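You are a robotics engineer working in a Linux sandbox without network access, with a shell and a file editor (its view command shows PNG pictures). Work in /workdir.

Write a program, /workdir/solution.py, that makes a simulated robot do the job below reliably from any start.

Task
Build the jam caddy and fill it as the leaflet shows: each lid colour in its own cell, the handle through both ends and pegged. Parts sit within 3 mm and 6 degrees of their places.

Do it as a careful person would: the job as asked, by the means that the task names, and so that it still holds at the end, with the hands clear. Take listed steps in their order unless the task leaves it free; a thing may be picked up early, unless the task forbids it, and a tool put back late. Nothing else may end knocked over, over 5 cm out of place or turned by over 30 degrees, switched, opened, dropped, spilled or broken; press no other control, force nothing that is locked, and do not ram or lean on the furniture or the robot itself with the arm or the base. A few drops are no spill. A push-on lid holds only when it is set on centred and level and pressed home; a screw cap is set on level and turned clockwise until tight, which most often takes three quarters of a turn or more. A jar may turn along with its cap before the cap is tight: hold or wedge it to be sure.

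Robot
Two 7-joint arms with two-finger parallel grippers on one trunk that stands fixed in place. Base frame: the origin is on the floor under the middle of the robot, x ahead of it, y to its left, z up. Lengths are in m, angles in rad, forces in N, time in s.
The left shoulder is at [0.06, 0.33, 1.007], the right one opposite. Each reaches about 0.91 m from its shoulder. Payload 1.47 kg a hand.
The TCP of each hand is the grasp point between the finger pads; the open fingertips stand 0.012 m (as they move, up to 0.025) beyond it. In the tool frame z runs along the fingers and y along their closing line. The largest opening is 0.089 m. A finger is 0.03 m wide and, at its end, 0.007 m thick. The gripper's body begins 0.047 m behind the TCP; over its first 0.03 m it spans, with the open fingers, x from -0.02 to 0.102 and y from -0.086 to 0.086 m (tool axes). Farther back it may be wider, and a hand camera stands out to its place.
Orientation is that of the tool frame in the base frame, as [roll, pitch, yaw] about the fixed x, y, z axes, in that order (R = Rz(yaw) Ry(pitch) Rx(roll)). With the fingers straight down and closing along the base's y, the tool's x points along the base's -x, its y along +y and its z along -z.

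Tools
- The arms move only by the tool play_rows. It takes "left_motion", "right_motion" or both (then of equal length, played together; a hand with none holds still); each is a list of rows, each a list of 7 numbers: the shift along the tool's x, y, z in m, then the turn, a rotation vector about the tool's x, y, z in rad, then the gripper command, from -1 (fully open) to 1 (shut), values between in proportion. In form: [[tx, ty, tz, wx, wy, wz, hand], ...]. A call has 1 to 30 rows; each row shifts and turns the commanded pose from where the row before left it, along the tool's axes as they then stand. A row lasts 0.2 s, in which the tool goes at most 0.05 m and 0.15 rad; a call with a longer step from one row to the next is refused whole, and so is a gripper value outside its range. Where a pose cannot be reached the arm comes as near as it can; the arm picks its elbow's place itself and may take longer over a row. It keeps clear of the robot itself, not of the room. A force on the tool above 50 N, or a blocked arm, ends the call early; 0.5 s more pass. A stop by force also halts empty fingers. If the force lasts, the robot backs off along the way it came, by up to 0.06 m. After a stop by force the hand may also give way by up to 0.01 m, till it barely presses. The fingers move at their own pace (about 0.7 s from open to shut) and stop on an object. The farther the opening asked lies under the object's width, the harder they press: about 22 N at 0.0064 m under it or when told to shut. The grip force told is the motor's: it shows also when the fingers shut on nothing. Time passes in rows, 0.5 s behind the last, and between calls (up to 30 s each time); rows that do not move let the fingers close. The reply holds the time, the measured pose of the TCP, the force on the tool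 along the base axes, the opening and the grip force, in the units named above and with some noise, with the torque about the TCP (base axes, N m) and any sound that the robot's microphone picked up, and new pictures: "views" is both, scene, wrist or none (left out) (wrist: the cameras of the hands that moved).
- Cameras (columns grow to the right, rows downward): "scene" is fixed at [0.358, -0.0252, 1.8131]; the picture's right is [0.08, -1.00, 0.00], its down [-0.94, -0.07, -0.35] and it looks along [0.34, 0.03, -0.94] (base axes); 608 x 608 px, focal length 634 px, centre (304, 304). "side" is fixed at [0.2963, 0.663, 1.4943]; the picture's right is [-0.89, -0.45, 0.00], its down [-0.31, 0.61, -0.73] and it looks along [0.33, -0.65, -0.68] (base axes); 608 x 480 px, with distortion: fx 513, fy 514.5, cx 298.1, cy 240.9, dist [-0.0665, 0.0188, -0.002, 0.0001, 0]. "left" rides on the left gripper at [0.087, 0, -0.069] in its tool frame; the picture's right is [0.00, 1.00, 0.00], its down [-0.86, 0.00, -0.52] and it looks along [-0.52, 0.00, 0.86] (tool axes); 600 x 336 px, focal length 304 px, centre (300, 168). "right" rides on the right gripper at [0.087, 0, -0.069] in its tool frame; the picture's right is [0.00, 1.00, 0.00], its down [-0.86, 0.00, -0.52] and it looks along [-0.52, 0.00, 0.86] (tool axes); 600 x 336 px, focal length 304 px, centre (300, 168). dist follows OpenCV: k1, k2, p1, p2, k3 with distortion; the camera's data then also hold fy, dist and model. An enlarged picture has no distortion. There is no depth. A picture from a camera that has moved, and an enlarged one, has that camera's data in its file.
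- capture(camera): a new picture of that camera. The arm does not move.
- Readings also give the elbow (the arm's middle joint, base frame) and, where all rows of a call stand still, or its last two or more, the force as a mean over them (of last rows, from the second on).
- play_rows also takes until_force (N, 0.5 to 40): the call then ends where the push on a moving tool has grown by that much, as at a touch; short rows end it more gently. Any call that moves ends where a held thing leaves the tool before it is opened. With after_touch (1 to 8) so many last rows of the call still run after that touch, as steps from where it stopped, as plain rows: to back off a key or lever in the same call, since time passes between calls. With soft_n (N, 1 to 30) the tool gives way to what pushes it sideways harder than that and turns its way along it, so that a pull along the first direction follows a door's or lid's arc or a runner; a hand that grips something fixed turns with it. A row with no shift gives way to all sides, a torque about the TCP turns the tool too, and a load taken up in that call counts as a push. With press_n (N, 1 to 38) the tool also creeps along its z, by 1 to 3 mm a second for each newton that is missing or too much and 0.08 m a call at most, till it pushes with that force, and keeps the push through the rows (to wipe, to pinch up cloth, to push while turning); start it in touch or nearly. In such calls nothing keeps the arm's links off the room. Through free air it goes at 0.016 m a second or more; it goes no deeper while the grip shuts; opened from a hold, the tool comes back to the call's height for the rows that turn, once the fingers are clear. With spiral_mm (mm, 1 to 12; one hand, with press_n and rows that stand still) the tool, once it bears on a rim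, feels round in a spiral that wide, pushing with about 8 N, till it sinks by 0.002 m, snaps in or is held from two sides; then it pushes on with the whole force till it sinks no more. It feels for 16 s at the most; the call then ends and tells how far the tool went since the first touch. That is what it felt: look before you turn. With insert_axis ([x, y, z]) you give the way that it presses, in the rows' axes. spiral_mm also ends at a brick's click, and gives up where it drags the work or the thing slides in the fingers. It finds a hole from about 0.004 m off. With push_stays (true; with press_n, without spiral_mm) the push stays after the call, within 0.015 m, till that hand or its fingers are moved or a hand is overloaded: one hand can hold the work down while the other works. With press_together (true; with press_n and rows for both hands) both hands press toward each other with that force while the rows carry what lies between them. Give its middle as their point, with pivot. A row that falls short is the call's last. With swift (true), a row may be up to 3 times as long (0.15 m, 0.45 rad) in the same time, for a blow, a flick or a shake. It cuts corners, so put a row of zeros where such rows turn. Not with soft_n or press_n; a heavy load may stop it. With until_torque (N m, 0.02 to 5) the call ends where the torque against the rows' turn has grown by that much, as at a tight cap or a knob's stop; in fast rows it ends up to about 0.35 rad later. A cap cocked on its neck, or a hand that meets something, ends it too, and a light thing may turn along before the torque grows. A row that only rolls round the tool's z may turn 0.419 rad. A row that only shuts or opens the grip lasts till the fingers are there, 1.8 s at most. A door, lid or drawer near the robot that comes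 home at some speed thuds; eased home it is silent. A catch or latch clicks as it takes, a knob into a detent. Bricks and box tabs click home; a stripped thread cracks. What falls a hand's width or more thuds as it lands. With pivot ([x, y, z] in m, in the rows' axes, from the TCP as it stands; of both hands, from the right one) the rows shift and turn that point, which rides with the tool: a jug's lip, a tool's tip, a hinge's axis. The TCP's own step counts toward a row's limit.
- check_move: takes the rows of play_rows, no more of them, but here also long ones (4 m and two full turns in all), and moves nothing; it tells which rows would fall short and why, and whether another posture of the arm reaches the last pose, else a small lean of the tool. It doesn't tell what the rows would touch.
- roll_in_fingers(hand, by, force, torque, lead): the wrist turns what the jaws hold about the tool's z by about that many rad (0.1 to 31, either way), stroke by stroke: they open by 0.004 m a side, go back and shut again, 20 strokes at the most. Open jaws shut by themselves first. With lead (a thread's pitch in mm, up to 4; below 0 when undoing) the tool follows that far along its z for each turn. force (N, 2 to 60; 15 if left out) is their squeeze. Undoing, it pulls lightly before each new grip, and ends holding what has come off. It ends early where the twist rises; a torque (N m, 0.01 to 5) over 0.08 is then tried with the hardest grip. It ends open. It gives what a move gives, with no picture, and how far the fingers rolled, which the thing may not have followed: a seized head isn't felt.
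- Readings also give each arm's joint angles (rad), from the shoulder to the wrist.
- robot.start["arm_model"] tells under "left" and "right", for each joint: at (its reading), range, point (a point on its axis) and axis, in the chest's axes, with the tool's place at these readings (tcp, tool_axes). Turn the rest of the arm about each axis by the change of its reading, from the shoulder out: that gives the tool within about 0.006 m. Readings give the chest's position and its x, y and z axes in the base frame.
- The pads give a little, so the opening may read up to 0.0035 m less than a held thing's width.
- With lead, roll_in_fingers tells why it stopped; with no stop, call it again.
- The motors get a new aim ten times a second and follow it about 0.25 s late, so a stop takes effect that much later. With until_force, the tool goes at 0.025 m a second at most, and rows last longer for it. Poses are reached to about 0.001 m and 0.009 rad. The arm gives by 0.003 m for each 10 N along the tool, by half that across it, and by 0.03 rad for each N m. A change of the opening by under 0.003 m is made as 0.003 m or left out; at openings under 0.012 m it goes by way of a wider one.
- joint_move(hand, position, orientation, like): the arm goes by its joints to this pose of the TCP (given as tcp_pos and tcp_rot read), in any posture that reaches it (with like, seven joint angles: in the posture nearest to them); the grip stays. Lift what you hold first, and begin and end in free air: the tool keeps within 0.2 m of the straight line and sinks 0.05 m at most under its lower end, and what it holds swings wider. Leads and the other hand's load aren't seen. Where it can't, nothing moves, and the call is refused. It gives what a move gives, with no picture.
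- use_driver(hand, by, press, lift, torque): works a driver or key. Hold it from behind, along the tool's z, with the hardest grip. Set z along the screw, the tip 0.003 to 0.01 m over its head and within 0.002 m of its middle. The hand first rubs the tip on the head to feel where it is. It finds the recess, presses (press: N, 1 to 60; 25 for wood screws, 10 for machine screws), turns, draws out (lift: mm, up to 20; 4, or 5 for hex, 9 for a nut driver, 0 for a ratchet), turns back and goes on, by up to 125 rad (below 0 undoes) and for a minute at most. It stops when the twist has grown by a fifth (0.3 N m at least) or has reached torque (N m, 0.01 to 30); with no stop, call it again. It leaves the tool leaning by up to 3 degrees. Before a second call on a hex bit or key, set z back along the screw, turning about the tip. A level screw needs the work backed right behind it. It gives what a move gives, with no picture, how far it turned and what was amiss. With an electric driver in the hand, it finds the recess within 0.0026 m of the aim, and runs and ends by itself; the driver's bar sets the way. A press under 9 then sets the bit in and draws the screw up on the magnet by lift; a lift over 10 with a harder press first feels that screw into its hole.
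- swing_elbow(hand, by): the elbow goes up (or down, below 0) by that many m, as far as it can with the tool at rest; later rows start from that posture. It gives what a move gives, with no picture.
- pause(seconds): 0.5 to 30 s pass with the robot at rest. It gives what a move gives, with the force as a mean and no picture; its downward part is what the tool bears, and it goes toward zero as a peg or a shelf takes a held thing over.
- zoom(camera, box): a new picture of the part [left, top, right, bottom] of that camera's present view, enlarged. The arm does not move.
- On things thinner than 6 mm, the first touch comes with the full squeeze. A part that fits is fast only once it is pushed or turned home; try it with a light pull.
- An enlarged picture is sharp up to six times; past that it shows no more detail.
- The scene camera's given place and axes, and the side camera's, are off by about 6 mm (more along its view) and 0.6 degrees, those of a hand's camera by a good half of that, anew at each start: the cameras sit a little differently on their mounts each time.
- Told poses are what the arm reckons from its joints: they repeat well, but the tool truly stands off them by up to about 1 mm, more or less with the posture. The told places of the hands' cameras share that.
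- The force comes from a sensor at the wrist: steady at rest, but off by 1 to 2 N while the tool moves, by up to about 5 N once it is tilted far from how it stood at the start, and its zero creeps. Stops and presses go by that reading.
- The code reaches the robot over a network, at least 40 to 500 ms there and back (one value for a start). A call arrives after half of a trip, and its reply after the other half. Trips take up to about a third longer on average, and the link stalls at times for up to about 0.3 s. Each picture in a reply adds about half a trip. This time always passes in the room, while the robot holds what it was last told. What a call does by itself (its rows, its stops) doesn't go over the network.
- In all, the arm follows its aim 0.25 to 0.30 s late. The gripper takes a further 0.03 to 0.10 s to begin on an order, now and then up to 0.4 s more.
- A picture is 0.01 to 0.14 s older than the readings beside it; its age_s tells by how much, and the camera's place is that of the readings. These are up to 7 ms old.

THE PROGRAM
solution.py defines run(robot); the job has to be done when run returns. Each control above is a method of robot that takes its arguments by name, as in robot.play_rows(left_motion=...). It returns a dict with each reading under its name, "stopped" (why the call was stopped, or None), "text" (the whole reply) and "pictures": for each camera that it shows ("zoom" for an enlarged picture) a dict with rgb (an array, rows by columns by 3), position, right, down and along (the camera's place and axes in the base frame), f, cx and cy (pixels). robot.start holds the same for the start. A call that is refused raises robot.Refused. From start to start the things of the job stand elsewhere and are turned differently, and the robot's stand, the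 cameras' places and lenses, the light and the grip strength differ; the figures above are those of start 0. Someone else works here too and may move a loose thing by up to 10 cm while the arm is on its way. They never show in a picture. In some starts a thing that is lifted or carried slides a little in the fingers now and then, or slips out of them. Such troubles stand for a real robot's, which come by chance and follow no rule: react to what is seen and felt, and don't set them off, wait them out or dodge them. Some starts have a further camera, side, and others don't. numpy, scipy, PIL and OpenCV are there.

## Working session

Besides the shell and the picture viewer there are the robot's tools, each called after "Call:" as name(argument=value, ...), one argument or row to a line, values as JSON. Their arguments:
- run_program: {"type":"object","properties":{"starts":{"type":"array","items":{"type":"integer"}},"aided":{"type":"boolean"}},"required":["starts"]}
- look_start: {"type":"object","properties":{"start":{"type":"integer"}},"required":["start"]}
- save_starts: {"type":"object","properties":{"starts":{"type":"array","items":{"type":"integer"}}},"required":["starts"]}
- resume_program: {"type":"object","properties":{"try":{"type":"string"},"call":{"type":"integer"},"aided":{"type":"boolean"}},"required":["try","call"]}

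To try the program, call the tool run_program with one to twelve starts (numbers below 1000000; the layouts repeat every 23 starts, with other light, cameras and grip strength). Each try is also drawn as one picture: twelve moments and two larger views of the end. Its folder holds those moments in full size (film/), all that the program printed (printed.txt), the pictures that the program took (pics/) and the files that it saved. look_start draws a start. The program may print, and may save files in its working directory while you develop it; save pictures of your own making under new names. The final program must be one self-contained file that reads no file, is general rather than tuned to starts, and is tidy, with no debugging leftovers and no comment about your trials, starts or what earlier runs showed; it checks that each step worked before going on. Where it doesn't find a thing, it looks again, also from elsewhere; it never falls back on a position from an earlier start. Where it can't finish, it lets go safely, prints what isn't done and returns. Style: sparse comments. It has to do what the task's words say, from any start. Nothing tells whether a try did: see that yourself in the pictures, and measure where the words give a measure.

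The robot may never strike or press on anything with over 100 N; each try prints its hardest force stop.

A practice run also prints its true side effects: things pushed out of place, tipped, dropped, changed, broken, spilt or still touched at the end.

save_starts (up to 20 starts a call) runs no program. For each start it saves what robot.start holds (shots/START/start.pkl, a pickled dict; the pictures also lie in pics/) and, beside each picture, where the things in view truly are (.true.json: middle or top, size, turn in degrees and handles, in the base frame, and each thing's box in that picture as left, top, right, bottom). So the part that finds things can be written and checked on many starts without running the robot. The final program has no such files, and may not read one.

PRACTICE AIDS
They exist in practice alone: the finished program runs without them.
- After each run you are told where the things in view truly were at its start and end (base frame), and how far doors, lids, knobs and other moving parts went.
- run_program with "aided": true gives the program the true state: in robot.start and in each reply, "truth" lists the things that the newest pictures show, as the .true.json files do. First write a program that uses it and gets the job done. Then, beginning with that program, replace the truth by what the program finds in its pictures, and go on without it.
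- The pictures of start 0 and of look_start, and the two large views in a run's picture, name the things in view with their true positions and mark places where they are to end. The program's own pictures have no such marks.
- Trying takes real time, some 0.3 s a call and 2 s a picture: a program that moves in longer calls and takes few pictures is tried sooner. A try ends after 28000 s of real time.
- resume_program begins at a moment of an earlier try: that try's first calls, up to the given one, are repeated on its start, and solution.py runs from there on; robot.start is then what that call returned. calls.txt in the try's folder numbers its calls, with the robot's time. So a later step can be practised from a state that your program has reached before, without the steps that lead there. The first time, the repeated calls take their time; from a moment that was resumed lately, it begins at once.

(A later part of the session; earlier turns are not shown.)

```bash
cd /workdir && sed -n 481,945p src/5_job.py
```

```text
            return False
        rack = self.racks.pop(thing, None)
        if rack and norm((rack.pose - thing.pose)[:3, 3]) < 20:
            rack.pose = thing.pose
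        T, seen = thing.pose @ inv(planned) @ T, thing.pose
        hand.grip(width + play)
        near = withdrawn(T, 35, slant)
        hand.move(near, guard=None if self.roomy(hand, near) else 6)
        if not self.glance(hand, thing, 0):
            hand.move(hand.within_reach(withdrawn(T, 75, slant)))
            if not self.glance(hand, thing, 0):
                return False
        hand.move(T, guard=6)
        if norm((hand.pose - T)[:3, 3]) < 3.5 and hand.pinch(width, loosely):
            thing.pose = seen
            return True
        hand.move(hand.within_reach(withdrawn(hand.aim, 75, slant)), stride=15)
        return False

    def draw_frame_near(self, tolerance=13):
        """Slide the frame to the near edge of the board, where both hands reach all of it."""
        frame, goal = self.frame, shift(*apply(self.board.pose, WORKPLACE))
        for _ in range(6):
            frame.pose = frame.pose @ turn(z=180 * round(heading(frame.pose) / 180))
            if apart(frame.shape, frame.pose, goal) < tolerance:
                return
            _, hand, H = cheapest((-min(40, hand.spare_reach(frame.pose @ H)), hand, H)
                                  for lean in (20, 30, 40, 50) for hand in self.hands if not hand.load
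                                  for H in [shift(0, 89.3 * hand.sign, PEAK) @ tool(180, lean)])
            self.park(self.other(hand))
            if self.approach(hand, frame, 7.9, frame.pose @ H, play=37):
                end = shift(*goal[:2, 3], frame.pose[2, 3])
                hand.move(*(T @ inv(frame.pose) @ hand.aim for T in (shift(0.7 * (frame.pose - end)[0, 3]) @ end, end)),
                          stride=12)
                frame.pose = end
                hand.grip(30)
                hand.move(raised(hand.aim, 70))
                hand.grip(OPEN)
                self.behold(hand, frame)
        raise Trouble("the frame cannot be brought within reach")

    def take(self, thing):
        """Pick a loose thing up; one that lies awkwardly is first moved to a free spot. Returns the hand."""
        for _ in range(3):
            choice = self.choose(thing) if thing.misses < 4 else None
            hand, width, T, slant, held = choice or self.choose_anyhow(thing)
            if self.on_own_side(hand, T):
                self.watch(self.other(hand), thing)
            else:
                self.park(self.other(hand))
            if self.approach(hand, thing, width, T, 16 if choice else 12, slant, loosely=not choice):
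                hand.hold(thing, held, width)
                way, start = -T[:3, 2] if slant else UP, hand.pose
                if not hand.step(25 * way, stride=8, guard=12) and (hand.pose - start)[:3, 3] @ way < 20:
                    self.release(hand, None, slant)
                    break
                hand.move(hand.within_reach(shift(*(50 * way)) @ hand.aim), stride=20)
                thing.misses = 0
                if choice:
                    return hand
                self.set_down(hand)
                self.locate(thing)
            else:
                thing.misses += 1
        self.lose(thing)
        raise Trouble(f"the fingers do not get hold of the {thing.name}")

    def hand_over(self, giver, thing, M, width, H):
        """Pass the held thing to the other hand, which takes it from a better side. Returns that hand."""
        taker = self.other(giver)
        self.park(taker)
        self.travel(giver, M @ inv(thing.pose))
        taker.grip(width + 16)
        self.travel(taker, M @ H @ shift(z=-90))
        views = [self.rig.look(hand.side) for hand in self.hands]
        views.append(self.rig.look("scene", apply(M, thing.shape.corners)))
        seen = scan(views, thing, self.world, span(6, 1.5), span(12, 1.5), span(6, 1.5), 0, 0, 0)
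        settle(views, thing, self.world, [(thing.pose, COARSE), (seen, FINE)], 6 * (2,))
        T = self.place(thing) @ H
        taker.move(T @ shift(z=-45))
        if not (taker.move(T, guard=4) and taker.pinch(width, loosely=True)):
            taker.move(T @ shift(z=-90))
            self.park(taker)
            raise Trouble(f"the {thing.name} does not pass to the other hand")
        giver.load = None
        taker.hold(thing, inv(H), width)
        giver.grip(giver.opening + 12)
        giver.move(giver.aim @ shift(z=-90), stride=15)
        self.park(giver)
        giver.grip(OPEN)
        return taker

    def fetch(self, thing):
        """Get the thing into a hand that can set it in. Returns the hand and the goal, spun to suit."""
        hand = self.rig.hands.get(thing.parent) or self.take(thing)
        for _ in range(4):
            cost, goal, _ = self.ending(hand, thing, hand.width, inv(thing.pose))
            if cost < USELESS + 5:
                if not self.on_own_side(hand, hand.pose):
                    self.park(hand)
                self.watch(self.other(hand), thing)
                return hand, goal
            meeting = self.meeting(hand, thing)
            if not meeting:
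                break
            hand = self.hand_over(hand, thing, *meeting)
        self.set_down(hand)
        raise Trouble(f"the {thing.name} is not the right way up")

    # ------------------------------------------------------------ setting in

    def line_up(self, hand, thing, where, way=-UP, point=(0, 0, 0)):
        """Look and correct until the held thing stands at where(), judged at that point of it."""
        for _ in range(3):
            self.inspect(hand, thing)
            off = apart(thing.shape, self.place(thing), where())
            if off > 2.5 and not hand.move(where() @ inv(thing.pose), guard=5):
                hand.step(-6 * way)
                continue
            hand.trim(where() @ inv(thing.pose), apply(thing.pose, point), way)
            if off < 4:
                break

    def ease(self, hand, way, lead, across):
        """Feel the held thing past a rim that lies lead ahead; where it catches, try beside."""
        calm, origin, aimed = hand.feel(), hand.pose[:3, 3], hand.aim[:3, 3]
        nudges, depth, clear = iter(NUDGES), lead + 2, 0
        while clear < 2:
            arrived = hand.step(way * round(depth - (hand.aim[:3, 3] - aimed) @ way), stride=3, guard=3, rest=3)
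            push = (calm - hand.force) @ way if arrived else np.inf
            if push < 0.7:
                clear, depth = clear + 1, depth + 2
                continue
            nudge = next(nudges, None)
            if nudge is None:
                return False
            back = hand.aim if push < 1.5 else shift(*(-2 * way)) @ hand.aim
            aside = (origin + nudge @ across - hand.pose[:3, 3]) * (np.abs(way) < 0.5)
            hand.move(back, shift(*aside) @ back)
            clear = -1
        return True

    def seat(self, hand, thing, goal):
        """Lower the held thing into its place.

        The long divider passes between the ends askew. A short one first straddles it beside the notch.
        """
        entry, rim = RIMS[thing.kind]
        swing = 22 * (thing.kind == "long divider")
        beside = -4 * np.sign(goal[1, 3]) * (thing.kind == "short divider")

        def over(height, angle=0.0):
            return self.place(thing.base) @ shift(0, beside, height) @ goal @ turn(z=angle)

        def level():
            return (inv(over(0)) @ self.place(thing))[2, 3]

        self.travel(hand, self.above(hand, over(entry, swing) @ inv(thing.pose)))
        self.inspect(hand, thing)
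        if thing.kind == "peg" and self.misfit(thing.base)[0] > IN_PLACE:
            raise Trouble("the handle has shifted")
        hand.move(over(110 if swing else entry + 20, swing) @ inv(thing.pose))
        hand.move(over(entry + 1, swing) @ inv(thing.pose), guard=5)
        if swing:
            self.inspect(hand, thing)
            hand.move(over(entry + 1) @ inv(thing.pose), guard=5)
        for _ in range(2):
            self.line_up(hand, thing, lambda: over(entry))
            entered = self.ease(hand, -UP, round(level() - rim), AHEAD if beside else LEVEL)
            if entered and beside:
                hand.step((0, -beside, 0), stride=2, guard=5)
                entered = self.ease(hand, -UP, round(level() - NOTCH_Z), LEVEL)
            if entered and thing.kind == "peg":
                self.sink_peg(hand, thing, level)
            elif entered:
                hand.step(-UP * (level() + 3), stride=10, guard=6)
            if level() < (12 if thing.kind == "peg" else 6):
                return
            hand.step(UP * (entry + 3 - level()), stride=10)
        raise Trouble(f"the {thing.name} does not go in")

    def sink_peg(self, hand, peg, level):
        """Centre the handle by the peg that has entered it, turn the fingers clear of the end, and lower the peg."""
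        bar, before, along = peg.base, hand.pose, self.frame.pose[:3, 1]
        off = (inv(self.frame.pose) @ self.place(bar))[1, 3]
        if abs(off) > 0.6:
            hand.step(along * -round(off), stride=2, guard=4)
            bar.pose = shift(y=(hand.pose - before)[:3, 3] @ along) @ bar.pose
        if hand.step(UP * round(SHORT["peg"][2] - level()), guard=3):
            pivot, angles = apply(hand.aim @ peg.pose, 5 * UP), np.linspace(0, -PEG_TURN * hand.sign, 12)[1:]
            hand.move(*(about(pivot, turn(z=angle)) @ hand.aim for angle in angles), guard=6)
            hand.step(-UP * round(level()), stride=4, guard=3)

    def release(self, hand, parent, slant=False):
        thing, hand.load = hand.load, None
        self.attach(thing, parent)
        hand.grip(hand.opening + 8)
        hand.move(hand.within_reach(withdrawn(hand.aim, 50, slant)), stride=15)
        hand.grip(OPEN)

    def thread(self, bar):
        """Pass the handle through both ends from the right. Returns the hand."""
        hand, goal = self.right, bar.goal

        def short_by(distance):
            return self.frame.pose @ shift(y=-distance) @ goal

        def to_go():
            return -(inv(self.frame.pose) @ self.place(bar))[1, 3]

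        def push(distance, **options):
            return hand.step(self.frame.pose[:3, 1] * distance, stride=5, **options)

        hole = apply(inv(self.place(bar)) @ self.frame.pose, (0, -GABLE_OUT, HOLE_Z)) - bar.shape.middle
        if hand.load or norm(hole[::2]) > 6 or abs(hole[1]) > 119:
            hand, goal = self.fetch(bar)
            self.travel(hand, short_by(119 + GABLE_OUT + 25) @ inv(bar.pose))
            self.inspect(hand, bar)
        else:
            bar.pose = bar.pose @ self.misfit(bar)[1]
            self.take_end(bar)
            hand.move(short_by(to_go()) @ inv(bar.pose), guard=8)
        tip = apply(inv(goal), (0, 119, HOLE_Z))
        try:
            for face in (119 + GABLE_OUT, 119 - GABLE_IN):
                for attempt in range(4):
                    if to_go() < face - 3:
                        break
                    if attempt == 3:
                        raise Trouble("the handle does not go through")
                    hand.move(short_by(face + 6) @ inv(bar.pose), stride=10, guard=8)
                    self.line_up(hand, bar, lambda: short_by(face + 4), self.frame.pose[:3, 1], tip)
                    if self.ease(hand, self.frame.pose[:3, 1], round(to_go() - face + 2), UPRIGHT):
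                        break
                    push(to_go() - face - 6)
        except Trouble:
            if hand.load:
                push(to_go() - 119 - GABLE_OUT - 15, guard=10)
            raise
        room = -GABLE_OUT - 20 - apply(inv(self.frame.pose) @ hand.pose, (0, 0, tip_reach(16)))[1]
        if room < to_go():
            push(room, guard=8)
            self.release(hand, self.frame)
            self.take_end(bar)
        try:
            for _ in range(4):
                push(round(to_go()), guard=10)
                self.inspect(hand, bar)
                if abs(to_go()) < 0.7:
                    break
        finally:
            if hand.load:
                self.release(hand, self.frame)
        return hand

    def take_end(self, bar):
        """Pinch the right end of the handle where it stands out of the frame."""
        hand, too_far = self.right, max(0.0, (inv(self.frame.pose) @ self.place(bar))[1, 3])
        self.watch(self.left, bar)
        T = self.place(bar) @ self.misfit(bar)[1] @ turn(z=180) @ grasp(16.0, -2, 115 + too_far, 10)
        self.travel(hand, raised(T, 40))
        hand.grip(30)
        if not (hand.move(T, guard=6) and hand.pinch(16.0)):
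            raise Trouble("the handle's end is not between the fingers")
        hand.hold(bar, inv(hand.pose) @ self.place(bar), 16.0)

    def centre_jar(self, hand, jar):
        """Slide a jar that has been knocked aside to the middle of its cell."""
        cost, _, T = cheapest(self.ending(hand, jar, *choice) for choice in grasps("jar", TOP))
        if cost < USELESS + 5:
            self.travel(hand, raised(T, 50))
            hand.grip(53)
            if hand.move(shift(*(self.place(jar) - self.frame.pose @ jar.goal)[:2, 3]) @ T, guard=6) and hand.pinch(45):
                hand.move(T, guard=3)
                hand.grip(53)
                jar.pose = jar.goal
            hand.move(withdrawn(hand.aim, 50), stride=15)
            hand.grip(OPEN)

    def sits(self, hand, thing):
        """Whether a thing that was let go shows at its goal, below which it cannot be."""
        self.inspect(hand, thing)
        x, y, z = (thing.pose - thing.goal)[:3, 3]
        if thing.kind == "jar" and np.hypot(x, y) > 2.1 and self.misfit(thing)[0] < 7:
            self.centre_jar(hand, thing)
            self.inspect(hand, thing)
        if thing.kind == "peg" and abs(y) > 2.5 > np.hypot(x, z):  # It is down in its hole, so the handle has slid.
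            thing.base.pose, thing.pose = thing.base.pose @ shift(y=y), shift(y=-y) @ thing.pose
            self.inspect(hand, thing)
        thing.pose = raised(thing.pose, max(0.0, (thing.goal - thing.pose)[2, 3]))
        return self.misfit(thing)[0] < IN_PLACE

    def confirm(self, hand, thing):
        """See that a thing sits at its goal, if need be from further off, and count it as done."""
        expected = thing.pose
        with suppress(Trouble):
            if self.sits(hand, thing):
                return self.accept(thing)
        thing.pose = expected
        self.watch(hand, thing)
        if self.sits(hand, thing):
            return self.accept(thing)
        if thing.kind in PLAY:
            self.attach(thing, None)
        raise Trouble(f"the {thing.name} does not sit in its place")

    def accept(self, thing):
        thing.pose = thing.pose @ self.misfit(thing)[1]
        self.attach(thing, thing.base)
        self.done.append(thing)

    def set_in(self, thing):
        """Bring a part to its goal from wherever it is."""
        if thing.kind == "peg" and self.misfit(thing.base)[0] > IN_PLACE:
            if self.right.load is thing:
                self.set_down(self.right)
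            self.thread(thing.base)
        if thing not in self.world:
            self.recover(thing)
        if thing.parent is None and self.misfit(thing)[0] < IN_PLACE:
            return self.accept(thing)
        if thing.kind == "handle":
            hand = self.thread(thing)
        else:
            hand, goal = self.fetch(thing)
            self.seat(hand, thing, goal)
            self.release(hand, thing.base)
            if thing.kind == "peg":  # It drops the last of the way.
                thing.pose = goal
        self.watch(self.other(hand), thing)
        self.confirm(hand, thing)

    def review(self, thing):
        """Look at a jar or a peg once more, from outside. Tells whether it had to be set in again."""
        if thing not in self.done:
            self.set_in(thing)
            return True
        for hand, peg in zip(self.hands, self.parts[-2:]):
            self.watch(hand, peg if thing.kind == "peg" else thing)
        self.done.remove(thing)
        self.confirm(self.right if thing.kind == "jar" else self.nearest_hand(self.place(thing)[:3, 3]), thing)
        return False

    # ------------------------------------------------------------ the whole

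    def prepare(self):
        """Find everything, fetch the frame, and list the parts with their goals in the leaflet's order."""
        self.survey()
        plan = self.read_leaflet()
        for hand in self.hands:
            self.calibrate(hand, 1)
        self.draw_frame_near()
        for hand in sorted(self.hands, key=lambda hand: -hand.pose[0, 3]):
            self.calibrate(hand, 4)
        self.calibrate_scene()
        self.draw_frame_near()
        things, parts = self.find_parts(), []

        def add(name, base, goal):
            thing = next(t for t in things if t.name == name and t not in parts)
            thing.base, thing.goal, thing.home = base, goal, thing.pose[:3, 3]
            parts.append(thing)
            return thing

        for side in BOTH:
            add("slat", self.frame, shift(side * SLAT_X, 0, FLOOR))
        spine = add("long divider", self.frame, shift(z=FLOOR))
        for side in BOTH:
            add("short divider", spine, shift(y=-side * NOTCH_Y) @ turn(z=90))
        for (row, column), colour in plan.items():
            add(f"{colour} jar", self.frame, shift((2 * row - 1) * CELL_X, (column - 1) * CELL_Y, FLOOR))
        bar = add("handle", self.frame, shift(z=HOLE_Z - 8))
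        for side in BOTH:
            add("peg", bar, shift(0, side * PEG_Y, 16 - PEG_SHAFT))
        self.parts = parts

    def clear_hands(self):
        """Note what has fallen, and take both hands up and out of the way."""
        for thing in [t for t in self.world if t.parent and t not in (*self.done, self.left.load, self.right.load)]:
            self.lose(thing)
        for hand in sorted(self.hands, key=lambda hand: hand.pose[2, 3]):
            if not hand.load:
                hand.grip(max(hand.opening + 8, 20))
            if hand.pose[0, 3] > 500 and not hand.move(self.above(hand, hand.aim), guard=10):
                raise Trouble(f"the {hand.side} hand does not come free")
            self.park(hand)
            if not hand.load:
                hand.grip(OPEN)

    def free_spot(self, hand):
        """The tool's pose that stands what it holds on a free part of the board, or tips it off its head there."""
        thing, options = hand.load, []
        others = [(o.shape, self.place(o)) for o in self.world if o not in (thing, self.board)]
        on_its_head = thing.kind in ROUND and tilt(self.place(thing)) > 135
        for yaw, lean in itertools.product(range(90, 271, 45), (40,) if on_its_head else (0, 20)):
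            S = turn(y=-lean) @ turn(z=yaw - heading(hand.pose)) @ hand.pose
            corners = apply(S @ thing.pose, thing.shape.corners)
            S = shift(*-corners.mean(0)[:2], -corners[:, 2].min()) @ S
            for x, y in itertools.product(range(-20, int(np.ptp(corners[:, 0]) / 2) - 245, -20), range(0, 421, 20)):
                T = self.board.pose @ shift(x, y * hand.sign) @ S
                if hand.spare_reach(T) > 30:
                    gaps = np.array([gap(thing.shape, T @ thing.pose, *other) for other in others])
                    stretch = max(0, 50 - max(h.spare_reach(shift(*T[:3, 3]) @ POINT_DOWN) for h in self.hands))
                    options.append((sum(30 - gaps) / 4 + 50 * (gaps.min() < 5) + stretch / 4 + lean / 10
                                    + abs(y - 200) / 200, T))
        return cheapest((cost + self.strain(hand, raised(T, 5), hand.opening + 8, thing), T)
                        for cost, T in sorted(options, key=lambda option: option[0])[:200])[1]

    def set_down(self, hand):
        """Put down what the hand holds, and leave it to settle as it will."""
        thing, T = hand.load, self.free_spot(hand)
        self.park(self.other(hand))
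        self.travel(hand, raised(T, 40))
        hand.move(raised(T, -25), guard=4)
        self.release(hand, None)
        self.lose(thing)

    def insist(self, step, *arguments):
        for attempts_left in range(5, -1, -1):
            try:
                if attempts_left < 5:
                    self.clear_hands()
                    if self.parts:
                        self.check_frame()
                return step(*arguments)
            except Trouble as trouble:
                if not attempts_left:
                    raise
                print(f"Trying again: {trouble}.")

    def finish(self):
        """Leave nothing in the hands, and the hands clear."""
        for hand in self.hands:
            try:
                if hand.load:
                    self.clear_hands()
                    self.set_down(hand)
            except Trouble:
                if hand.load:
                    hand.move(raised(hand.aim, BOARD_Z - hand.aim[2, 3]), guard=4)
                    self.release(hand, None)
        self.clear_hands()

    def run(self):
        try:
            self.insist(self.prepare)
            for part in self.parts:
                self.insist(self.set_in, part)
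                alike = [other for other in self.parts if other.kind == part.kind]
                if part.kind in ROUND and part is alike[-1]:
                    for _ in range(3):  # Setting one right may disturb another.
                        if not any([self.insist(self.review, other) for other in alike]):
                            break
            print("The caddy is built and filled.")
        except Exception as error:
            names = [part.name for part in self.parts if part not in self.done] or ["every part"]
            print(f"Not done, because {error}. Still to be set in: {', '.join(names)}.")
        try:
            self.finish()
        except Trouble as trouble:
            print(f"The hands are not clear: {trouble}.")


def run(robot):
    Job(robot).run()
```

```bash
cd /workdir && cat src/4_world.py && cat runs/044_start219/printed.txt | cut -c1-200 | head -30; ls runs/044_start219
```

```text
# ---------------------------------------------------------------- what stands where

PARTS = ([("handle", "wood")] + [("jar", colour) for colour in LIDS]
         + 2 * [("slat", "paint")] + 2 * [("short divider", "pine")] + [("long divider", "pine")]
         + 2 * [("peg", "pink")])
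RESTING = {"handle": 10.0, "peg": 1.0}
TABLE_EDGE, LEAFLET_FOOT = -320, 110
# How far a pose may be off, for the fits.
ON_BOARD, IN_CADDY = (6, 6, 0.5, 0, 0, 3), (1.5, 1.5, 2, 1, 1, 1)
IN_HAND, HANGING = (0.4, 3, 3, 3, 0.5, 0.3), (0.4, 3, 3, 0.25, 0.25, 0.3)
OWN_VIEW, FAR_VIEW = (0.3, 0.3, 0.3, 0.04, 0.04, 0.04), (1, 1, 1, 0.1, 0.1, 0.1)
HAND_MOUNT, SCENE_MOUNT = (3, 3, 3, 0.4, 0.4, 0.4), (6, 6, 10, 0.6, 0.6, 0.6)


def bare(view, thing, world):
    """The pixels that show the near part of the board, with nothing known on it but the thing."""
    taken = [(o.shape, view.place(o)) for o in world if o is not thing and o.kind not in ("board", "holder")]
    known = ~(view.cover(taken, 2) | view.cover(view.hand_shapes(), 5))
    for board in (o for o in world if o.kind == "board" and o is not thing):
        where = apply(inv(board.pose), view.ground(view.grid * view.size, BOARD_Z))
        near_part = (where[..., 0] > -252) & (where[..., 0] < 62) & (np.abs(where[..., 1]) < 455)
        known &= cv2.resize(near_part.astype(np.float32), view.rgb.shape[1::-1]) > 0.5
    return known


def match(view, thing, world, guesses, reach, turns, cell):
    """The score and pose of each place near the guesses at which the thing's colour shows."""
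    known, like, shape = bare(view, thing, world), view.colour(thing.colour), MARKS.get(thing.kind, thing.shape)
    turns = (0,) if thing.kind in ROUND else turns
    return [peak for guess in guesses for peak in spot(view, shape, like, known, guess, reach, turns, cell)]


def hidden(view, thing, world):
    """Whether too little of the thing would show in the picture to judge by."""
    return len(view.tint(thing, world)) < len(MARKS.get(thing.kind, thing.shape).core) / 5


def sight(view, thing, world, reach=0):
    """Fix a loose thing's pose from one picture, if it shows within reach of where it was. Returns how well it shows."""
    before = thing.pose
    standing = tilt(before) < 0.5 and before[2, 3] < BOARD_Z + 11
    starts = [(before, COARSE[2:])]
    if reach and standing:
        turns, cell = (span(6, 2), 1.0) if reach < 50 else (span(90, 5), 2.0)
        _, seen = match(view, thing, world, [before], reach, turns, cell)[0]
        if thing.kind == "frame":
            wide, turns = span(reach + 15, 1 + reach / 60), span(reach / 4, 1 + reach / 60)
            starts.append((scan([view], thing, world, wide, wide, 0, 0, 0, turns), COARSE[2:]))
        for thing.pose in (before, seen):
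            turns = 0 if thing.kind in ROUND else span(4, 1)
            starts.append((scan([view], thing, world, span(10, 1), span(18, 1.5), 0, 0, 0, turns), FINE))
        starts.append((seen, COARSE))
    elif reach:
        beside = np.array([shift(x, y) for x, y in itertools.product(span(5, 1), repeat=2)])
        starts.append((plainest([view], thing, world, beside @ before), FINE))
    share, tint = settle([view], thing, world, starts, ON_BOARD if standing else 6 * (0.7,))
    coloured = thing.kind == "frame" or tint > (0.1 if share > 0.8 else 0.25)
    if share > (0.62 - 0.17 * tint if reach and standing else 0.45) and (coloured or share > 0.7 and not standing):
        return share
    thing.pose = before
    return 0.0


def register(views, frame, world):
    """Fit the mount of a hand's camera and the frame to that camera's pictures. Tells whether they match."""
    mount, start, results = views[0].mount, raised(frame.pose, BOARD_Z - frame.pose[2, 3]), []
    free = {frame: (6, 6, 0.2, 0, 0, 3), mount: HAND_MOUNT}
    for depth in span(14, 7):
        mount.pose, frame.pose = shift(z=depth), start
        frame.pose = scan(views[:1], frame, world, span(40, 2), span(40, 2), 0, 0, 0, span(3, 1.5))
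        for count in range(len(views)):
            share, _ = fit(views[:count + 1], [frame], world, free, (10, 8) * (count > 0) + COARSE)[frame]
        results.append((share, mount.pose, frame.pose))
    _, mount.pose, frame.pose = max(results, key=lambda result: result[0])
    return fit(views, [frame], world, free | {view: OWN_VIEW for view in views})[frame][0] > 0.65


def sunk(view, thing, world):
    """How deep the thing would reach into any other."""
    others = [o for o in world if o is not thing and o.kind != "holder" and (thing.kind, o.kind) != ("peg", "handle")]
    return -min(gap(thing.shape, thing.pose, o.shape, view.place(o)) for o in others)


def facing(views, T):
    """The picture that has this place nearest to its middle."""
    return min(views, key=lambda view: norm(view.project(T[:3, 3])[0] - view.size / 2))


def search(views, thing, world):
    """Look for a standing thing all over the board, by its colour and then its edges. Tells whether it shows."""
    tiles = [world[0].pose @ shift(x, y, RESTING.get(thing.kind, 0)) for x in (-190, -50) for y in range(-420, 421, 140)]
    owners = [facing(views, T) for T in tiles]
    results, tried = [], []
    for turns in ((0,), span(90, 10)):
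        found = [(score, pose, view) for view in views for score, pose in
                 match(view, thing, world, [T for T, owner in zip(tiles, owners) if owner is view], 80, turns, 2.0)]
        found.sort(key=lambda peak: -peak[0])
        for score, pose, view in found[:14]:
            if score >= found[0][0] / 2 and all(apart(thing.shape, pose, other) > 8 for other in tried):
                tried.append(pose)
                thing.pose = pose
                share = sight(view, thing, world, 15) * (sunk(view, thing, world) < 5)
                if share > 0.8:
                    return True
                results.append((share * (1 + 0.4 * tinted([view], thing, world)), share, thing.pose))
        _, share, thing.pose = max(results, key=lambda result: result[0])
        if share > (0.5 if thing.kind in (*ROUND, "frame") else 0.66):
            return True
    return False


def changed(view, before):
    """How much each pixel differs from an earlier picture of the same view, by more than a shadow would."""
    now, then = (np.log(cv2.GaussianBlur(v.rgb.astype(np.float32), (0, 0), 1.5) + 12) for v in (view, before))
    d = now - then - np.median(now - then, axis=(0, 1))
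    return np.max([np.ptp(d, axis=2) / 0.22, d.mean(2) / 0.3, d.mean(2) / -1.2], axis=0).clip(0, 1)


def strays(view, thing, world, before=None):
    """Patches of the thing's colour that nothing known explains: area, place, picture and pixels of each."""
    odd = bare(view, thing, world).astype(np.float32)
    if before:
        new = changed(view, before) * ~view.cover(view.hand_shapes(), 8)
        for other in (o for o in world if o.parent):
            new *= 1 - view.cover([(other.shape, view.place(other))], 3) * (view.colour(other.colour) > 0.2)
        if thing.colour == "pine":
            new *= 1 - view.cover([(o.shape, o.pose) for o in world if o.kind == "frame"], 8) * view.colour("brown")
        odd = np.maximum(odd, new)
    found, least = [], 0.06 * np.sort(np.ptp(MARKS.get(thing.kind, thing.shape).corners, axis=0))[1:].prod()
    for centre, _, pixels in blobs(cv2.GaussianBlur(view.colour(thing.colour) * odd, (0, 0), 1.5), 12):
        point = view.ground(centre, BOARD_Z + 20)
        area = len(pixels) * (view.project(point)[1] / view.f) ** 2
        if area > least and TABLE_EDGE < apply(inv(world[0].pose), point)[0] < LEAFLET_FOOT:
            found.append((area, point, view, pixels))
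    return found


def placings(views, thing, pixels):
    """Poses of the thing's coloured part, unrolled, that lie behind these pixels of the last picture."""
    centre, heights = pixels.mean(0), BOARD_Z + np.arange(-6, 150, 3 if thing.kind in ROUND else 6)
    if thing.kind in ROUND:
        poses, line = [shift(*views[-1].ground(centre, z)) for z in heights], span(3, 3)
    else:
        way = np.linalg.svd(pixels - centre, full_matrices=False)[2][0]
        ends = centre + np.outer(np.percentile((pixels - centre) @ way, (1, 99)), way)
        poses, length = [], np.ptp(thing.shape.corners[:, 1])
        for levels in itertools.product(heights, heights):
            a, b = map(views[-1].ground, ends, levels)
            x, y, z = unit(b - a)
            if norm(b - a) < length + 20:
                poses += [shift(*(a + b) / 2) @ turn(z=np.degrees(np.arctan2(-x, y))) @ turn(x=np.degrees(np.arcsin(z)))
                          @ shift(y=s * (length - norm(b - a)) / 2) for s in (-1, 0, 1)]
        line = span(length / 2 - 5, 8)
    if not poses:
        return np.zeros((0, 4, 4))
    poses, votes, seen = np.array(poses), 0, 1
    for view in views:
        uv = view.project(apply(poses, np.outer(line, (0, 1, 0))))[0]
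        known = view.inside(uv) * (1 - sample(view.cover(view.hand_shapes(), 4).astype(np.float32), uv))
        votes, seen = votes + (known * sample(view.colour(thing.colour), uv)).sum(1), seen + known.sum(1)
    return poses[votes / seen > max(0.3, 0.8 * (votes / seen).max())]


def neck(views, pose):
    """How plainly the pale neck of a lying jar shows between lid and jam."""
    crest = 23 * unit(pose[2, :3] * (1, 1, 0)) + np.outer((37, 51, 42, 44, 46), UP)
    lines = np.array([apply(pose @ turn(z=a), crest) for a in span(40, 20)])
    pale = np.vstack([sample(view.tones.min(2), view.project(lines)[0]) for view in views])
    return np.median(pale[:, 2:].max(1) - pale[:, :2].max(1))


def recognise(views, thing, world, pixels):
    """Fit the thing, in any attitude, to a patch of its colour in the last picture. Tells whether it matches."""
    shape, mark, results = thing.shape, MARKS.get(thing.kind, thing.shape), []

    def below_ground(pose):
        corners = apply(inv(world[0].pose) @ pose, shape.corners)
        on_board = (np.abs(corners[:, :2]) < BOARD_HALF - 5).all(1)
        return np.max(np.where(on_board, 0, -BOARD_THICK) - corners[:, 2])

    def judge(pose):
        thing.pose = raised(pose, max(0.0, below_ground(pose)))
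        thing.pose = scan(views, thing, world, span(10, 2), span(15, 2.5), span(12, 2), 0, 0, 0)
        share, weight = fit(views, [thing], world, {thing: (10, 10, 10, 15, 15, 15)}, COARSE)[thing]
        tint = tinted(views, thing, world)
        explained = views[-1].cover([(shape, thing.pose)], 4)[pixels[:, 1], pixels[:, 0]].mean()
        depth = max(sunk(views[0], thing, world[1:]), below_ground(thing.pose) / 3)
        worth = (share - 0.35) * weight * (0.5 + tint) * (0.5 + explained) * np.clip(1.5 - depth / 4, 0.1, 1)
        plain = share > 0.5 and tint > (0.1 if share > 0.7 else 0.4)
        results.append((worth, plain and explained > 0.5 and depth < 3, thing.pose))

    poses = placings(views, thing, pixels)
    if not len(poses):
        return False
    if thing.kind in ROUND:
        attitudes = [np.eye(4), turn(x=180)] + [turn(z=a) @ turn(x=b) for a in range(0, 360, 30) for b in (45, 90)]
    else:
        attitudes = [turn(y=a) for a in range(0, 180, 15)]
    for T in attitudes:
        rolled = poses @ T @ shift(*-mark.middle)
        thing.pose = rolled[len(rolled) // 2]
        judge(plainest(views, thing, world, rolled))
    flip = about(shape.middle, turn(y=180))
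    twins = {"peg": about(mark.middle, turn(x=180)), "handle": about(shape.middle, turn(y=90))}
    for _, _, pose in sorted(results, key=lambda result: -result[0])[:3]:
        judge(pose @ twins.get(thing.kind, flip))
    _, matches, pose = max(results, key=lambda result: result[0])
    if thing.kind == "jar" and 45 < tilt(pose) < 135:
        pose = max(pose, pose @ flip, key=lambda T: neck(views, T))
    elif thing.kind in ("jar", "slat", "handle"):
        pose = min(pose, pose @ flip, key=tilt)
    elif thing.kind == "peg" and 70 < tilt(pose) < 100 and apply(pose, mark.middle)[2] < BOARD_Z + 12:
        axis = unit(np.cross(UP, pose[:3, 2]))  # It rests on the side of its head, which is the heavier end.
        pose = about(apply(pose, mark.middle), turn(*axis * (90 - tilt(pose)))) @ pose
    thing.pose = raised(pose, below_ground(pose) if below_ground(pose) > -5.5 else 0)
    return matches
Trying again: the slat has slipped from the fingers.
Trying again: the slat is not to be seen.
Trying again: the left arm has met something.
Trying again: the slat is not to be seen.
Trying again: the slat is not to be seen.
The caddy is built and filled.
calls.txt
carve035.pkl
carve051.pkl
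carve058.pkl
carve065.pkl
carve069.pkl
carve084.pkl
carve098.pkl
film
film.png
fit001.pkl
fit002.pkl
fit003.pkl
fit004.pkl
fit005.pkl
fit006.pkl
fit007.pkl
fit008.pkl
fit009.pkl
fit010.pkl
fit011.pkl
fit012.pkl
fit013.pkl
fit014.pkl
fit015.pkl
fit016.pkl
fit017.pkl
fit018.pkl
fit019.pkl
fit020.pkl
fit021.pkl
fit022.pkl
fit023.pkl
fit024.pkl
fit025.pkl
fit026.pkl
fit027.pkl
fit028.pkl
fit029.pkl
fit030.pkl
fit031.pkl
fit032.pkl
fit033.pkl
fit034.pkl
fit035.pkl
fit036.pkl
fit037.pkl
fit038.pkl
fit039.pkl
fit040.pkl
fit041.pkl
fit042.pkl
fit043.pkl
fit044.pkl
fit045.pkl
fit046.pkl
fit047.pkl
fit048.pkl
fit049.pkl
fit050.pkl
fit051.pkl
fit052.pkl
fit053.pkl
fit054.pkl
fit055.pkl
fit056.pkl
fit057.pkl
fit058.pkl
fit059.pkl
fit060.pkl
fit061.pkl
fit062.pkl
fit063.pkl
fit064.pkl
fit065.pkl
fit066.pkl
fit067.pkl
fit068.pkl
fit069.pkl
fit070.pkl
fit071.pkl
fit072.pkl
fit073.pkl
fit074.pkl
fit075.pkl
fit076.pkl
fit077.pkl
fit078.pkl
fit079.pkl
fit080.pkl
fit081.pkl
fit082.pkl
fit083.pkl
fit084.pkl
fit085.pkl
fit086.pkl
fit087.pkl
fit088.pkl
fit089.pkl
fit090.pkl
fit091.pkl
fit092.pkl
fit093.pkl
fit094.pkl
fit095.pkl
fit096.pkl
fit097.pkl
fit098.pkl
fit099.pkl
fit100.pkl
fit101.pkl
fit102.pkl
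fit103.pkl
fit104.pkl
fit105.pkl
fit106.pkl
fit107.pkl
fit108.pkl
fit109.pkl
fit110.pkl
fit111.pkl
fit112.pkl
fit113.pkl
fit114.pkl
fit115.pkl
log.txt
pics
printed.txt
register006.pkl
register007.pkl
register011.pkl
register015.pkl
search_frame.pkl
search_handle.pkl
sight008.pkl
sight009.pkl
sight010.pkl
sight023.pkl
sight024.pkl
sight036.pkl
sight037.pkl
sight038.pkl
sight039.pkl
sight040.pkl
sight070.pkl
sight071.pkl
sight073.pkl
sight085.pkl
sight086.pkl
sight087.pkl
sight099.pkl
sight100.pkl
sight113.pkl
sight114.pkl
sight124.pkl
sight125.pkl
sight138.pkl
sight139.pkl
sight149.pkl
sight150.pkl
sight160.pkl
sight161.pkl
sight171.pkl
sight172.pkl
sight182.pkl
sight183.pkl
sight193.pkl
sight194.pkl
sight204.pkl
sight205.pkl
sight215.pkl
sight216.pkl
sight217.pkl
sight218.pkl
sight219.pkl
sight220.pkl
sight248.pkl
sight249.pkl
sight277.pkl
sight278.pkl
sight288.pkl
sight289.pkl
solution.py
texts.txt
```

```bash
cd /workdir && cat src/2_vision.py
```

```text
# ---------------------------------------------------------------- pictures

# Hue range and saturation range, after balancing on the cream board.
COLOURS = {
    "red": (-14, 13, 0.45, 1), "orange": (15, 40, 0.55, 1), "yellow": (46, 68, 0.42, 1),
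    "green": (80, 130, 0.35, 1), "blue": (205, 245, 0.42, 1), "purple": (262, 315, 0.3, 1),
    "wood": (8, 42, 0.24, 1), "pine": (22, 56, 0.13, 0.68), "paint": (85, 175, 0.14, 1),
    "pink": (-14, 10, 0.25, 1), "brown": (8, 29, 0.15, 1), "cream": (-180, 180, 0, 0.16),
}
LIDS = ("red", "orange", "yellow", "green", "blue", "purple")
OPPONENT = np.array([[0.33, 0.33, 0.33], [1.2, -1.2, 0], [0.7, 0.7, -1.4]], np.float32).T


def sample(image, uv):
    return cv2.remap(image, uv.astype(np.float32), None, cv2.INTER_LINEAR, borderMode=cv2.BORDER_REPLICATE)


class View:
    """One picture, with where its camera and both hands stood. The camera's first one tells the board's colour."""

    def __init__(self, camera, picture, mount, hands, first=None):
        self.camera, self.mount, self.hands = camera, mount, hands
        self.rgb = np.asarray(picture["rgb"])[..., :3]
        self.told = shift(*np.asarray(picture["position"]) * 1000)
        axes = np.array([picture["right"], picture["down"], picture["along"]]).T
        self.told[:3, :3] = Rotation.from_matrix(axes).as_matrix()
        self.f, self.centre = picture["f"], np.array([picture["cx"], picture["cy"]]) - 0.5
        self.size = np.array(self.rgb.shape[1::-1])
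        self.nudge, self.maps = np.eye(4), {}
        self.small = cv2.resize(self.rgb, None, fx=0.125, fy=0.125, interpolation=cv2.INTER_AREA) + 2.0
        self.grid = np.dstack(np.meshgrid(*(np.linspace(0, 1, n) for n in self.small.shape[1::-1])))
        x, y, _ = np.moveaxis(self.ground(self.grid * self.size, BOARD_Z), 2, 0)
        shades = self.small / self.small[..., :1]
        board = (x > 500) & (x < 850) & (np.abs(y) < 520) & (self.small.mean(2) > 60)
        if first:
            self.usual, self.cream = first.usual, first.cream
        else:
            inner = board & (x > 580) & (np.abs(y) < 400)
            self.usual = self.cream = np.median(shades[inner], 0) if inner.mean() > 0.02 else (1.0, 0.89, 0.7)
        self.pale = board & (self.small[..., 0] < 252) & (np.abs(np.log(shades[..., 2] / self.usual[2])) < 0.33)
        if self.pale.mean() > 0.2:
            self.cream = np.median(shades[self.pale], 0)
        self.gain = (np.mean(self.cream) / np.array(self.cream)).astype(np.float32)
        self.image = cv2.GaussianBlur(self.rgb.astype(np.float32), (0, 0), 0.7) * self.gain

    @cached_property
    def tones(self):
        """The picture relative to the colour that the board has at each place in it."""
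        u, v = 2 * self.grid.reshape(-1, 2).T - 1
        A, logs = np.c_[u * 0 + 1, u, v, u * u, u * v, v * v], np.log(self.small * self.gain).reshape(-1, 3)
        level = np.percentile(logs, 75)
        weight = use = 1.0 * (self.pale.ravel() & (np.ptp(logs, axis=1) < 0.2))
        for spread in (0.15, 0.1, 0.06):
            field = level + A @ np.linalg.solve(A.T @ (A * weight[:, None]) + np.diag([0.3, 1, 1, 2, 2, 2]),
                                                A.T @ ((logs - level) * weight[:, None]))
            weight = use / (1 + (np.abs(logs - field).max(1) / spread) ** 2) ** 2
        field = np.exp(field).reshape(self.small.shape).astype(np.float32)
        return (self.image + 2) / cv2.resize(field, self.rgb.shape[1::-1])

    @property
    def pose(self):
        return self.told @ self.mount.pose @ self.nudge

    def project(self, points):
        c = apply(inv(self.pose), points)
        depth = c[..., 2]
        return c[..., :2] / np.maximum(depth, 1.0)[..., None] * self.f + self.centre, depth

    def ground(self, uv, z):
        """Where the rays through these pixels meet the level z."""
        T = self.pose
        uv = (np.asarray(uv, float) - self.centre) / self.f
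        rays = np.concatenate([uv, np.ones_like(uv[..., :1])], axis=-1) @ T[:3, :3].T
        return T[:3, 3] + rays * ((z - T[2, 3]) / np.minimum(rays[..., 2:], -1e-3))

    def inside(self, uv, border=2):
        return ((uv >= border) & (uv <= self.size - 1 - border)).all(-1)

    def place(self, thing):
        if thing.parent is None:
            return thing.pose
        if isinstance(thing.parent, str):
            return self.hands[thing.parent][0] @ thing.pose
        return self.place(thing.parent) @ thing.pose

    def colour(self, name):
        """How much each pixel is of that colour, from 0 to 1."""
        if name not in self.maps:
            h0, h1, s0, s1 = COLOURS[name]
            hue, sat, value = cv2.split(cv2.cvtColor(self.tones, cv2.COLOR_RGB2HSV))
            off = np.abs(wrap(hue - (h0 + h1) / 2)) - (h1 - h0) / 2
            if name == "pine":
                sat = sat + 0.15 * np.log(value)
            self.maps[name] = (np.clip(1 - off / 6, 0, 1) * np.clip(0.5 + (sat - s0) / (0.8 * s0 + 1e-6), 0, 1)
                               * np.clip(1 - (sat - s1) / 0.1, 0, 1) * np.clip(value / 0.05 - 1, 0, 1))
        return self.maps[name]

    def outlines(self, shape, T):
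        """Each solid's outline in pixels."""
        out = []
        for solid in shape.solids:
            uv, depth = self.project(apply(T, solid))
            if depth.min() > 12:
                out.append(cv2.convexHull(uv.clip(-20000, 20000).astype(np.float32))[:, 0])
        return out

    def cover(self, placed, grow=0):
        mask = np.zeros(self.rgb.shape[:2], np.uint8)
        for shape, T in placed:
            for outline in self.outlines(shape, T):
                cv2.fillConvexPoly(mask, (outline * 8).round().astype(np.int32), 1, shift=3)
        return cv2.dilate(mask, np.ones((2 * grow + 1,) * 2, np.uint8)) > 0

    def hand_shapes(self):
        return [(hand_at(opening), T) for T, opening in self.hands.values()]

    def unhidden(self, X, thing, others):
        """Which of the thing's points are in the picture, with nothing else in front."""
        uv, depth = self.project(X)
        keep, eye = self.inside(uv, 5) & (depth > 30), self.pose[:3, 3]
        blockers = [(o.shape, self.place(o), -0.2 if o.parent is thing else 0.6) for o in others if o is not thing]
        for other, placed, margin in blockers + [(s, p, 1.2) for s, p in self.hand_shapes()]:
            back = inv(placed)
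            keep[keep] = ~other.hides(apply(back, X[keep]), apply(back, eye), margin)
        return keep

    def tint(self, thing, others):
        """How much each visible sample of the thing has its colour."""
        X = apply(self.place(thing), MARKS.get(thing.kind, thing.shape).core)
        column, row = self.project(X[self.unhidden(X, thing, others)])[0].round().astype(int).T
        return self.colour(thing.colour)[row, column]

    def edges(self, thing, others):
        """The thing's edge samples that show: indices, points, pixels, normals, pixels per mm and weights."""
        shape, T = thing.shape, self.place(thing)
        eye = apply(inv(T), self.pose[:3, 3])
        rays = eye - shape.points
        rays /= norm(rays, axis=1)[:, None]
        a, b = (rays * shape.n1).sum(1), (rays * shape.n2).sum(1)
        outline = a * b < 0
        k = np.flatnonzero((outline | (shape.sharp & (a > 0.1) & (b > 0.1)))
                           & (np.abs((rays * shape.tangents).sum(1)) < 0.96))
        k = k[~shape.hides(shape.points[k], eye, -0.2)]
        X = apply(T, shape.points[k])
        uv, depth = self.project(X)
        keep = self.unhidden(X, thing, others) & (X[:, 2] > BOARD_Z + 2.5)
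        k, X, uv, depth = k[keep], X[keep], uv[keep], depth[keep]
        along = self.project(X + 0.1 * shape.tangents[k] @ T[:3, :3].T)[0] - uv
        normals = np.c_[-along[:, 1], along[:, 0]] / norm(along, axis=1)[:, None]
        return k, X, uv, normals, self.f / depth, np.where(outline[k], 1.0, 0.5) * shape.weight[k]

    def nearest_edge(self, uv, normals, reach):
        """Offset along each normal to the best colour step within reach (pixels), and its contrast."""
        d = span(np.ceil(reach.max()) + 1.5, 0.5)
        tangents = np.c_[normals[:, 1], -normals[:, 0]]
        profile = 0
        for side in (-1.5, 0, 1.5):
            q = (uv[:, None] + normals[:, None] * d[:, None] + side * tangents[:, None]).astype(np.float32)
            profile = profile + cv2.remap(self.image, q[..., 0], q[..., 1], cv2.INTER_CUBIC,
                                          borderMode=cv2.BORDER_REPLICATE) / 3
        step = norm((profile[:, 2:] - profile[:, :-2]) @ OPPONENT, axis=2)
        contrast = step[:, 1:-1] / (profile[:, 2:-2].mean(2) + 25)
        peak = (step[:, 1:-1] >= step[:, 2:]) & (step[:, 1:-1] > step[:, :-2])
        d = d[2:-2]
        score = peak * np.minimum(contrast, 0.2 + 0.2 * contrast) * np.exp(-(d / reach[:, None]) ** 2)
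        k, i = score.argmax(1), np.arange(len(uv))
        a, b, c = step[i, k], step[i, k + 1], step[i, k + 2]
        found = (score[i, k] > 0) & (np.abs(d[k]) < 1.5 * reach)
        return (d[k] + 0.25 * (a - c) / np.minimum(a - 2 * b + c, -1e-6)) * found, contrast[i, k] * found


class Mount:
    """How a camera truly sits, against where it is told to be."""

    def __init__(self):
        self.pose = np.eye(4)


FINE = (2.5, 2, 1.5, 1.2, 0.9, 0.7, 0.6)
COARSE = (6, 5, 4, 3) + FINE


def fit(views, used, world, free, reaches=FINE):
    """Move the free things, mounts and views until the edges of the used things match the pictures.

    free maps each of them to the spread of its six degrees of freedom, in its own axes.
    Returns, for each used thing, the share of its edge samples that match and their whole weight.
    """
    slot = {key: slice(6 * i, 6 * i + 6) for i, key in enumerate(free)}
    field = {key: "nudge" if isinstance(key, View) else "pose" for key in free}
    first = {key: getattr(key, field[key]).copy() for key in free}
    stiffness = np.concatenate([1 / np.maximum(np.array(s, float), 1e-4) ** 2 for s in free.values()] or [[]])
    tally = {}

    def slopes(T, X, direction):
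        local, pull = apply(inv(T), X), direction @ T[:3, :3]
        return np.c_[pull, np.radians(np.cross(local, pull))]

    for reach in reaches:
        rows = []
        for view, thing in itertools.product(views, used):
            k, X, uv, normals, scale, weight = view.edges(thing, world)
            if len(k) < 4:
                continue
            window = np.maximum(reach * scale, 1.5)
            offset, contrast = view.nearest_edge(uv, normals, window)
            camera = view.pose
            across = np.c_[normals, -((uv - view.centre) / view.f * normals).sum(1)] @ camera[:3, :3].T
            J = np.zeros((len(k), len(stiffness)))
            link = thing
            while isinstance(link, Thing):
                if link in slot:
                    J[:, slot[link]] = slopes(view.place(link), X, across)
                link = link.parent
            for key in (view, view.mount):
                if key in slot:
                    J[:, slot[key]] = -slopes(camera, X, across)
            noise = 2.5 ** 2 * (0.2 ** 2 + (0.25 / scale) ** 2)
            rows.append((J, offset / scale, weight * np.clip(contrast / 0.12, 0, 1) ** 2 / noise,
                         0.45 * window / scale, contrast, weight, np.full(len(k), used.index(thing)),
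                         np.maximum(0.6, 0.8 / scale)))
        if not rows:
            return {thing: (0.0, 0) for thing in used}
        J, miss, trust, width, contrast, weight, owner, allowed = (np.concatenate(c) for c in zip(*rows))
        delta = np.zeros(len(stiffness))
        if free:
            drift = np.concatenate([untwist(inv(first[key]) @ getattr(key, field[key])) for key in free])
            for _ in range(6):
                w = trust / (1 + ((miss - J @ delta) / width) ** 2) ** 2
                delta = np.linalg.solve(J.T @ (J * w[:, None]) + np.diag(stiffness),
                                        J.T @ (w * miss) - stiffness * drift)
            for key in free:
                setattr(key, field[key], getattr(key, field[key]) @ twist(delta[slot[key]]))
        good = (np.abs(miss - J @ delta) < allowed) & (contrast > 0.05)
        for i, thing in enumerate(used):
            total = weight[owner == i].sum()
            tally[thing] = (weight[good & (owner == i)].sum() / max(total, 1e-6), total)
    return tally


def plainest(views, thing, world, poses):
    """The one of these poses, all near the thing's own in attitude, at which its edges show best."""
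    score = np.zeros(len(poses))
    for view in views:
        k, _, _, normals, scale, weight = view.edges(thing, world)
        every = slice(None, None, 1 + len(k) // 300)
        k, side, weight = k[every], (normals * np.maximum(scale, 1)[:, None])[every], weight[every] * every.step
        for i in range(0, len(poses) if len(k) else 0, 1000):
            placed = view.place(thing) @ inv(thing.pose) @ poses[i:i + 1000]
            uv = view.project(apply(placed, thing.shape.points[k]))[0]
            a, b = (sample(view.image, uv + s * side) for s in BOTH)
            contrast = norm((a - b) @ OPPONENT, axis=2) / ((a + b).mean(2) / 2 + 25)
            score[i:i + 1000] += np.minimum(contrast, 0.2) @ weight
    return poses[score.argmax()]


def scan(views, thing, world, *ranges):
    """The thing's pose, shifted and turned about its middle over these six ranges, whose edges show best."""
    moves = twist(np.array(list(itertools.product(*(np.atleast_1d(r) for r in ranges))), float))
    return plainest(views, thing, world, thing.pose @ about(thing.shape.middle, moves))


def tinted(views, thing, world):
    tint = np.concatenate([view.tint(thing, world) for view in views])
    return tint.sum() / (len(tint) + 2)


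def settle(views, thing, world, starts, spread):
    """Fit one thing from each start and keep the best. Returns the shares of its edges and colour that show."""
    results = []
    for thing.pose, reaches in starts:
        share, weight = fit(views, [thing], world, {thing: spread}, reaches)[thing]
        results.append((share * weight / (weight + 1), tinted(views, thing, world), thing.pose))
    share, tint, thing.pose = max(results, key=lambda r: r[0] + (1 if thing.kind == "peg" else 0.3) * r[1])
    return share, tint


def spot(view, shape, like, known, guess, reach, turns=(0,), cell=1.5):
    """Slide and turn the shape's outline over a colour map, near the guess.

    like is the map; known marks the pixels that count. Returns the score and pose of each peak, best first.
    """
    middle = apply(guess, shape.middle)
    level = middle[2]
    candidates = []
    for angle in turns:
        T = about(middle, turn(z=angle)) @ guess
        candidates.append((T, [(view.ground(o, level)[:, :2] - middle[:2]) / cell for o in view.outlines(shape, T)]))
    if not all(outlines for _, outlines in candidates):
        return [(0.0, guess)]
    band = max(2, int(round(max(min(5.0, shape.radius / 5), shape.radius / 25) / cell)))
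    half = int(min(np.abs(np.vstack([o for _, outlines in candidates for o in outlines])).max(), 400)) + band + 2
    slide = int(np.ceil(reach / cell))
    axis = np.arange(-half - slide, half + slide + 1) * cell
    X, Y = np.meshgrid(middle[0] + axis, middle[1] + axis)
    uv, depth = view.project(np.dstack([X, Y, np.full(X.shape, level)]))
    uv = uv.astype(np.float32)
    counts = cv2.remap(known.astype(np.float32), uv[..., 0], uv[..., 1], cv2.INTER_LINEAR) * (depth > 1)
    like = cv2.remap(like, uv[..., 0], uv[..., 1], cv2.INTER_LINEAR) * counts
    scores = []
    for _, outlines in candidates:
        body = np.zeros((2 * half + 1,) * 2, np.uint8)
        for outline in outlines:
            cv2.fillConvexPoly(body, ((outline + half) * 16).round().astype(np.int32), 1, shift=4)
        ring = cv2.dilate(body, cv2.getStructuringElement(cv2.MORPH_ELLIPSE, (2 * band + 1,) * 2)) - body
        score = 0
        for mask, sign in ((body, 1), (ring, -1)):
            hit, seen = (cv2.matchTemplate(m, mask.astype(np.float32), cv2.TM_CCORR) for m in (like, counts))
            score = score + sign * hit / (0.85 * seen + 0.15 * mask.sum())
        scores.append(score)
    best, which = np.max(scores, axis=0), np.argmax(scores, axis=0)
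    peaks = np.argwhere((best > 0.1) & (best == cv2.dilate(best, np.ones((int(40 / cell) | 1,) * 2))))
    found = [(best[y, x], shift((x - slide) * cell, (y - slide) * cell) @ candidates[which[y, x]][0]) for y, x in peaks]
    return sorted(found, key=lambda peak: -peak[0]) or [(0.0, guess)]


def blobs(like, least):
    """Centre, area and pixels of each patch of a colour map."""
    count, labels, stats, centres = cv2.connectedComponentsWithStats((like > 0.5).astype(np.uint8))
    order = [i for i in np.argsort(-stats[:, 4]) if i and stats[i, 4] >= least]
    return [(centres[i], stats[i, 4], np.argwhere(labels == i)[:, ::-1]) for i in order[:12]]


def read_plan(view, axes):
    """The lid colours of the leaflet's view from above: {(row, column): colour}, rows from near, columns from right."""
    discs = {c: [(p, a) for p, a, _ in blobs(view.colour(c), 12)] for c in LIDS if c != "orange"}
    cells = list(itertools.product(range(2), range(3)))
    for anchor, area in discs["blue"]:
        size = np.sqrt(area)
        picks = {}
        for colour, found in discs.items():
            near = [(a, tuple(p)) for p, a in found if norm(p - anchor) < 5.5 * size and 0.35 < a / area < 3]
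            if near:
                picks[colour] = max(near)[1]
        if len(picks) < len(discs):
            continue
        P = apply(inv(axes), view.ground(list(picks.values()), BOARD_Z + 30))[:, :2]
        for layout in itertools.permutations(cells, len(picks)):
            A = np.c_[np.array(layout), np.ones(len(layout))]
            (row, column, _), *_ = solution = np.linalg.lstsq(A, P, rcond=None)
            if (row[0] > 1.5 * abs(row[1]) and column[1] > 1.5 * abs(column[0])
                    and np.abs(A @ solution[0] - P).max() < 0.15 * column[1]):
                plan = dict(zip(layout, picks))
                return {cell: plan.get(cell, "orange") for cell in cells}
    return None
```

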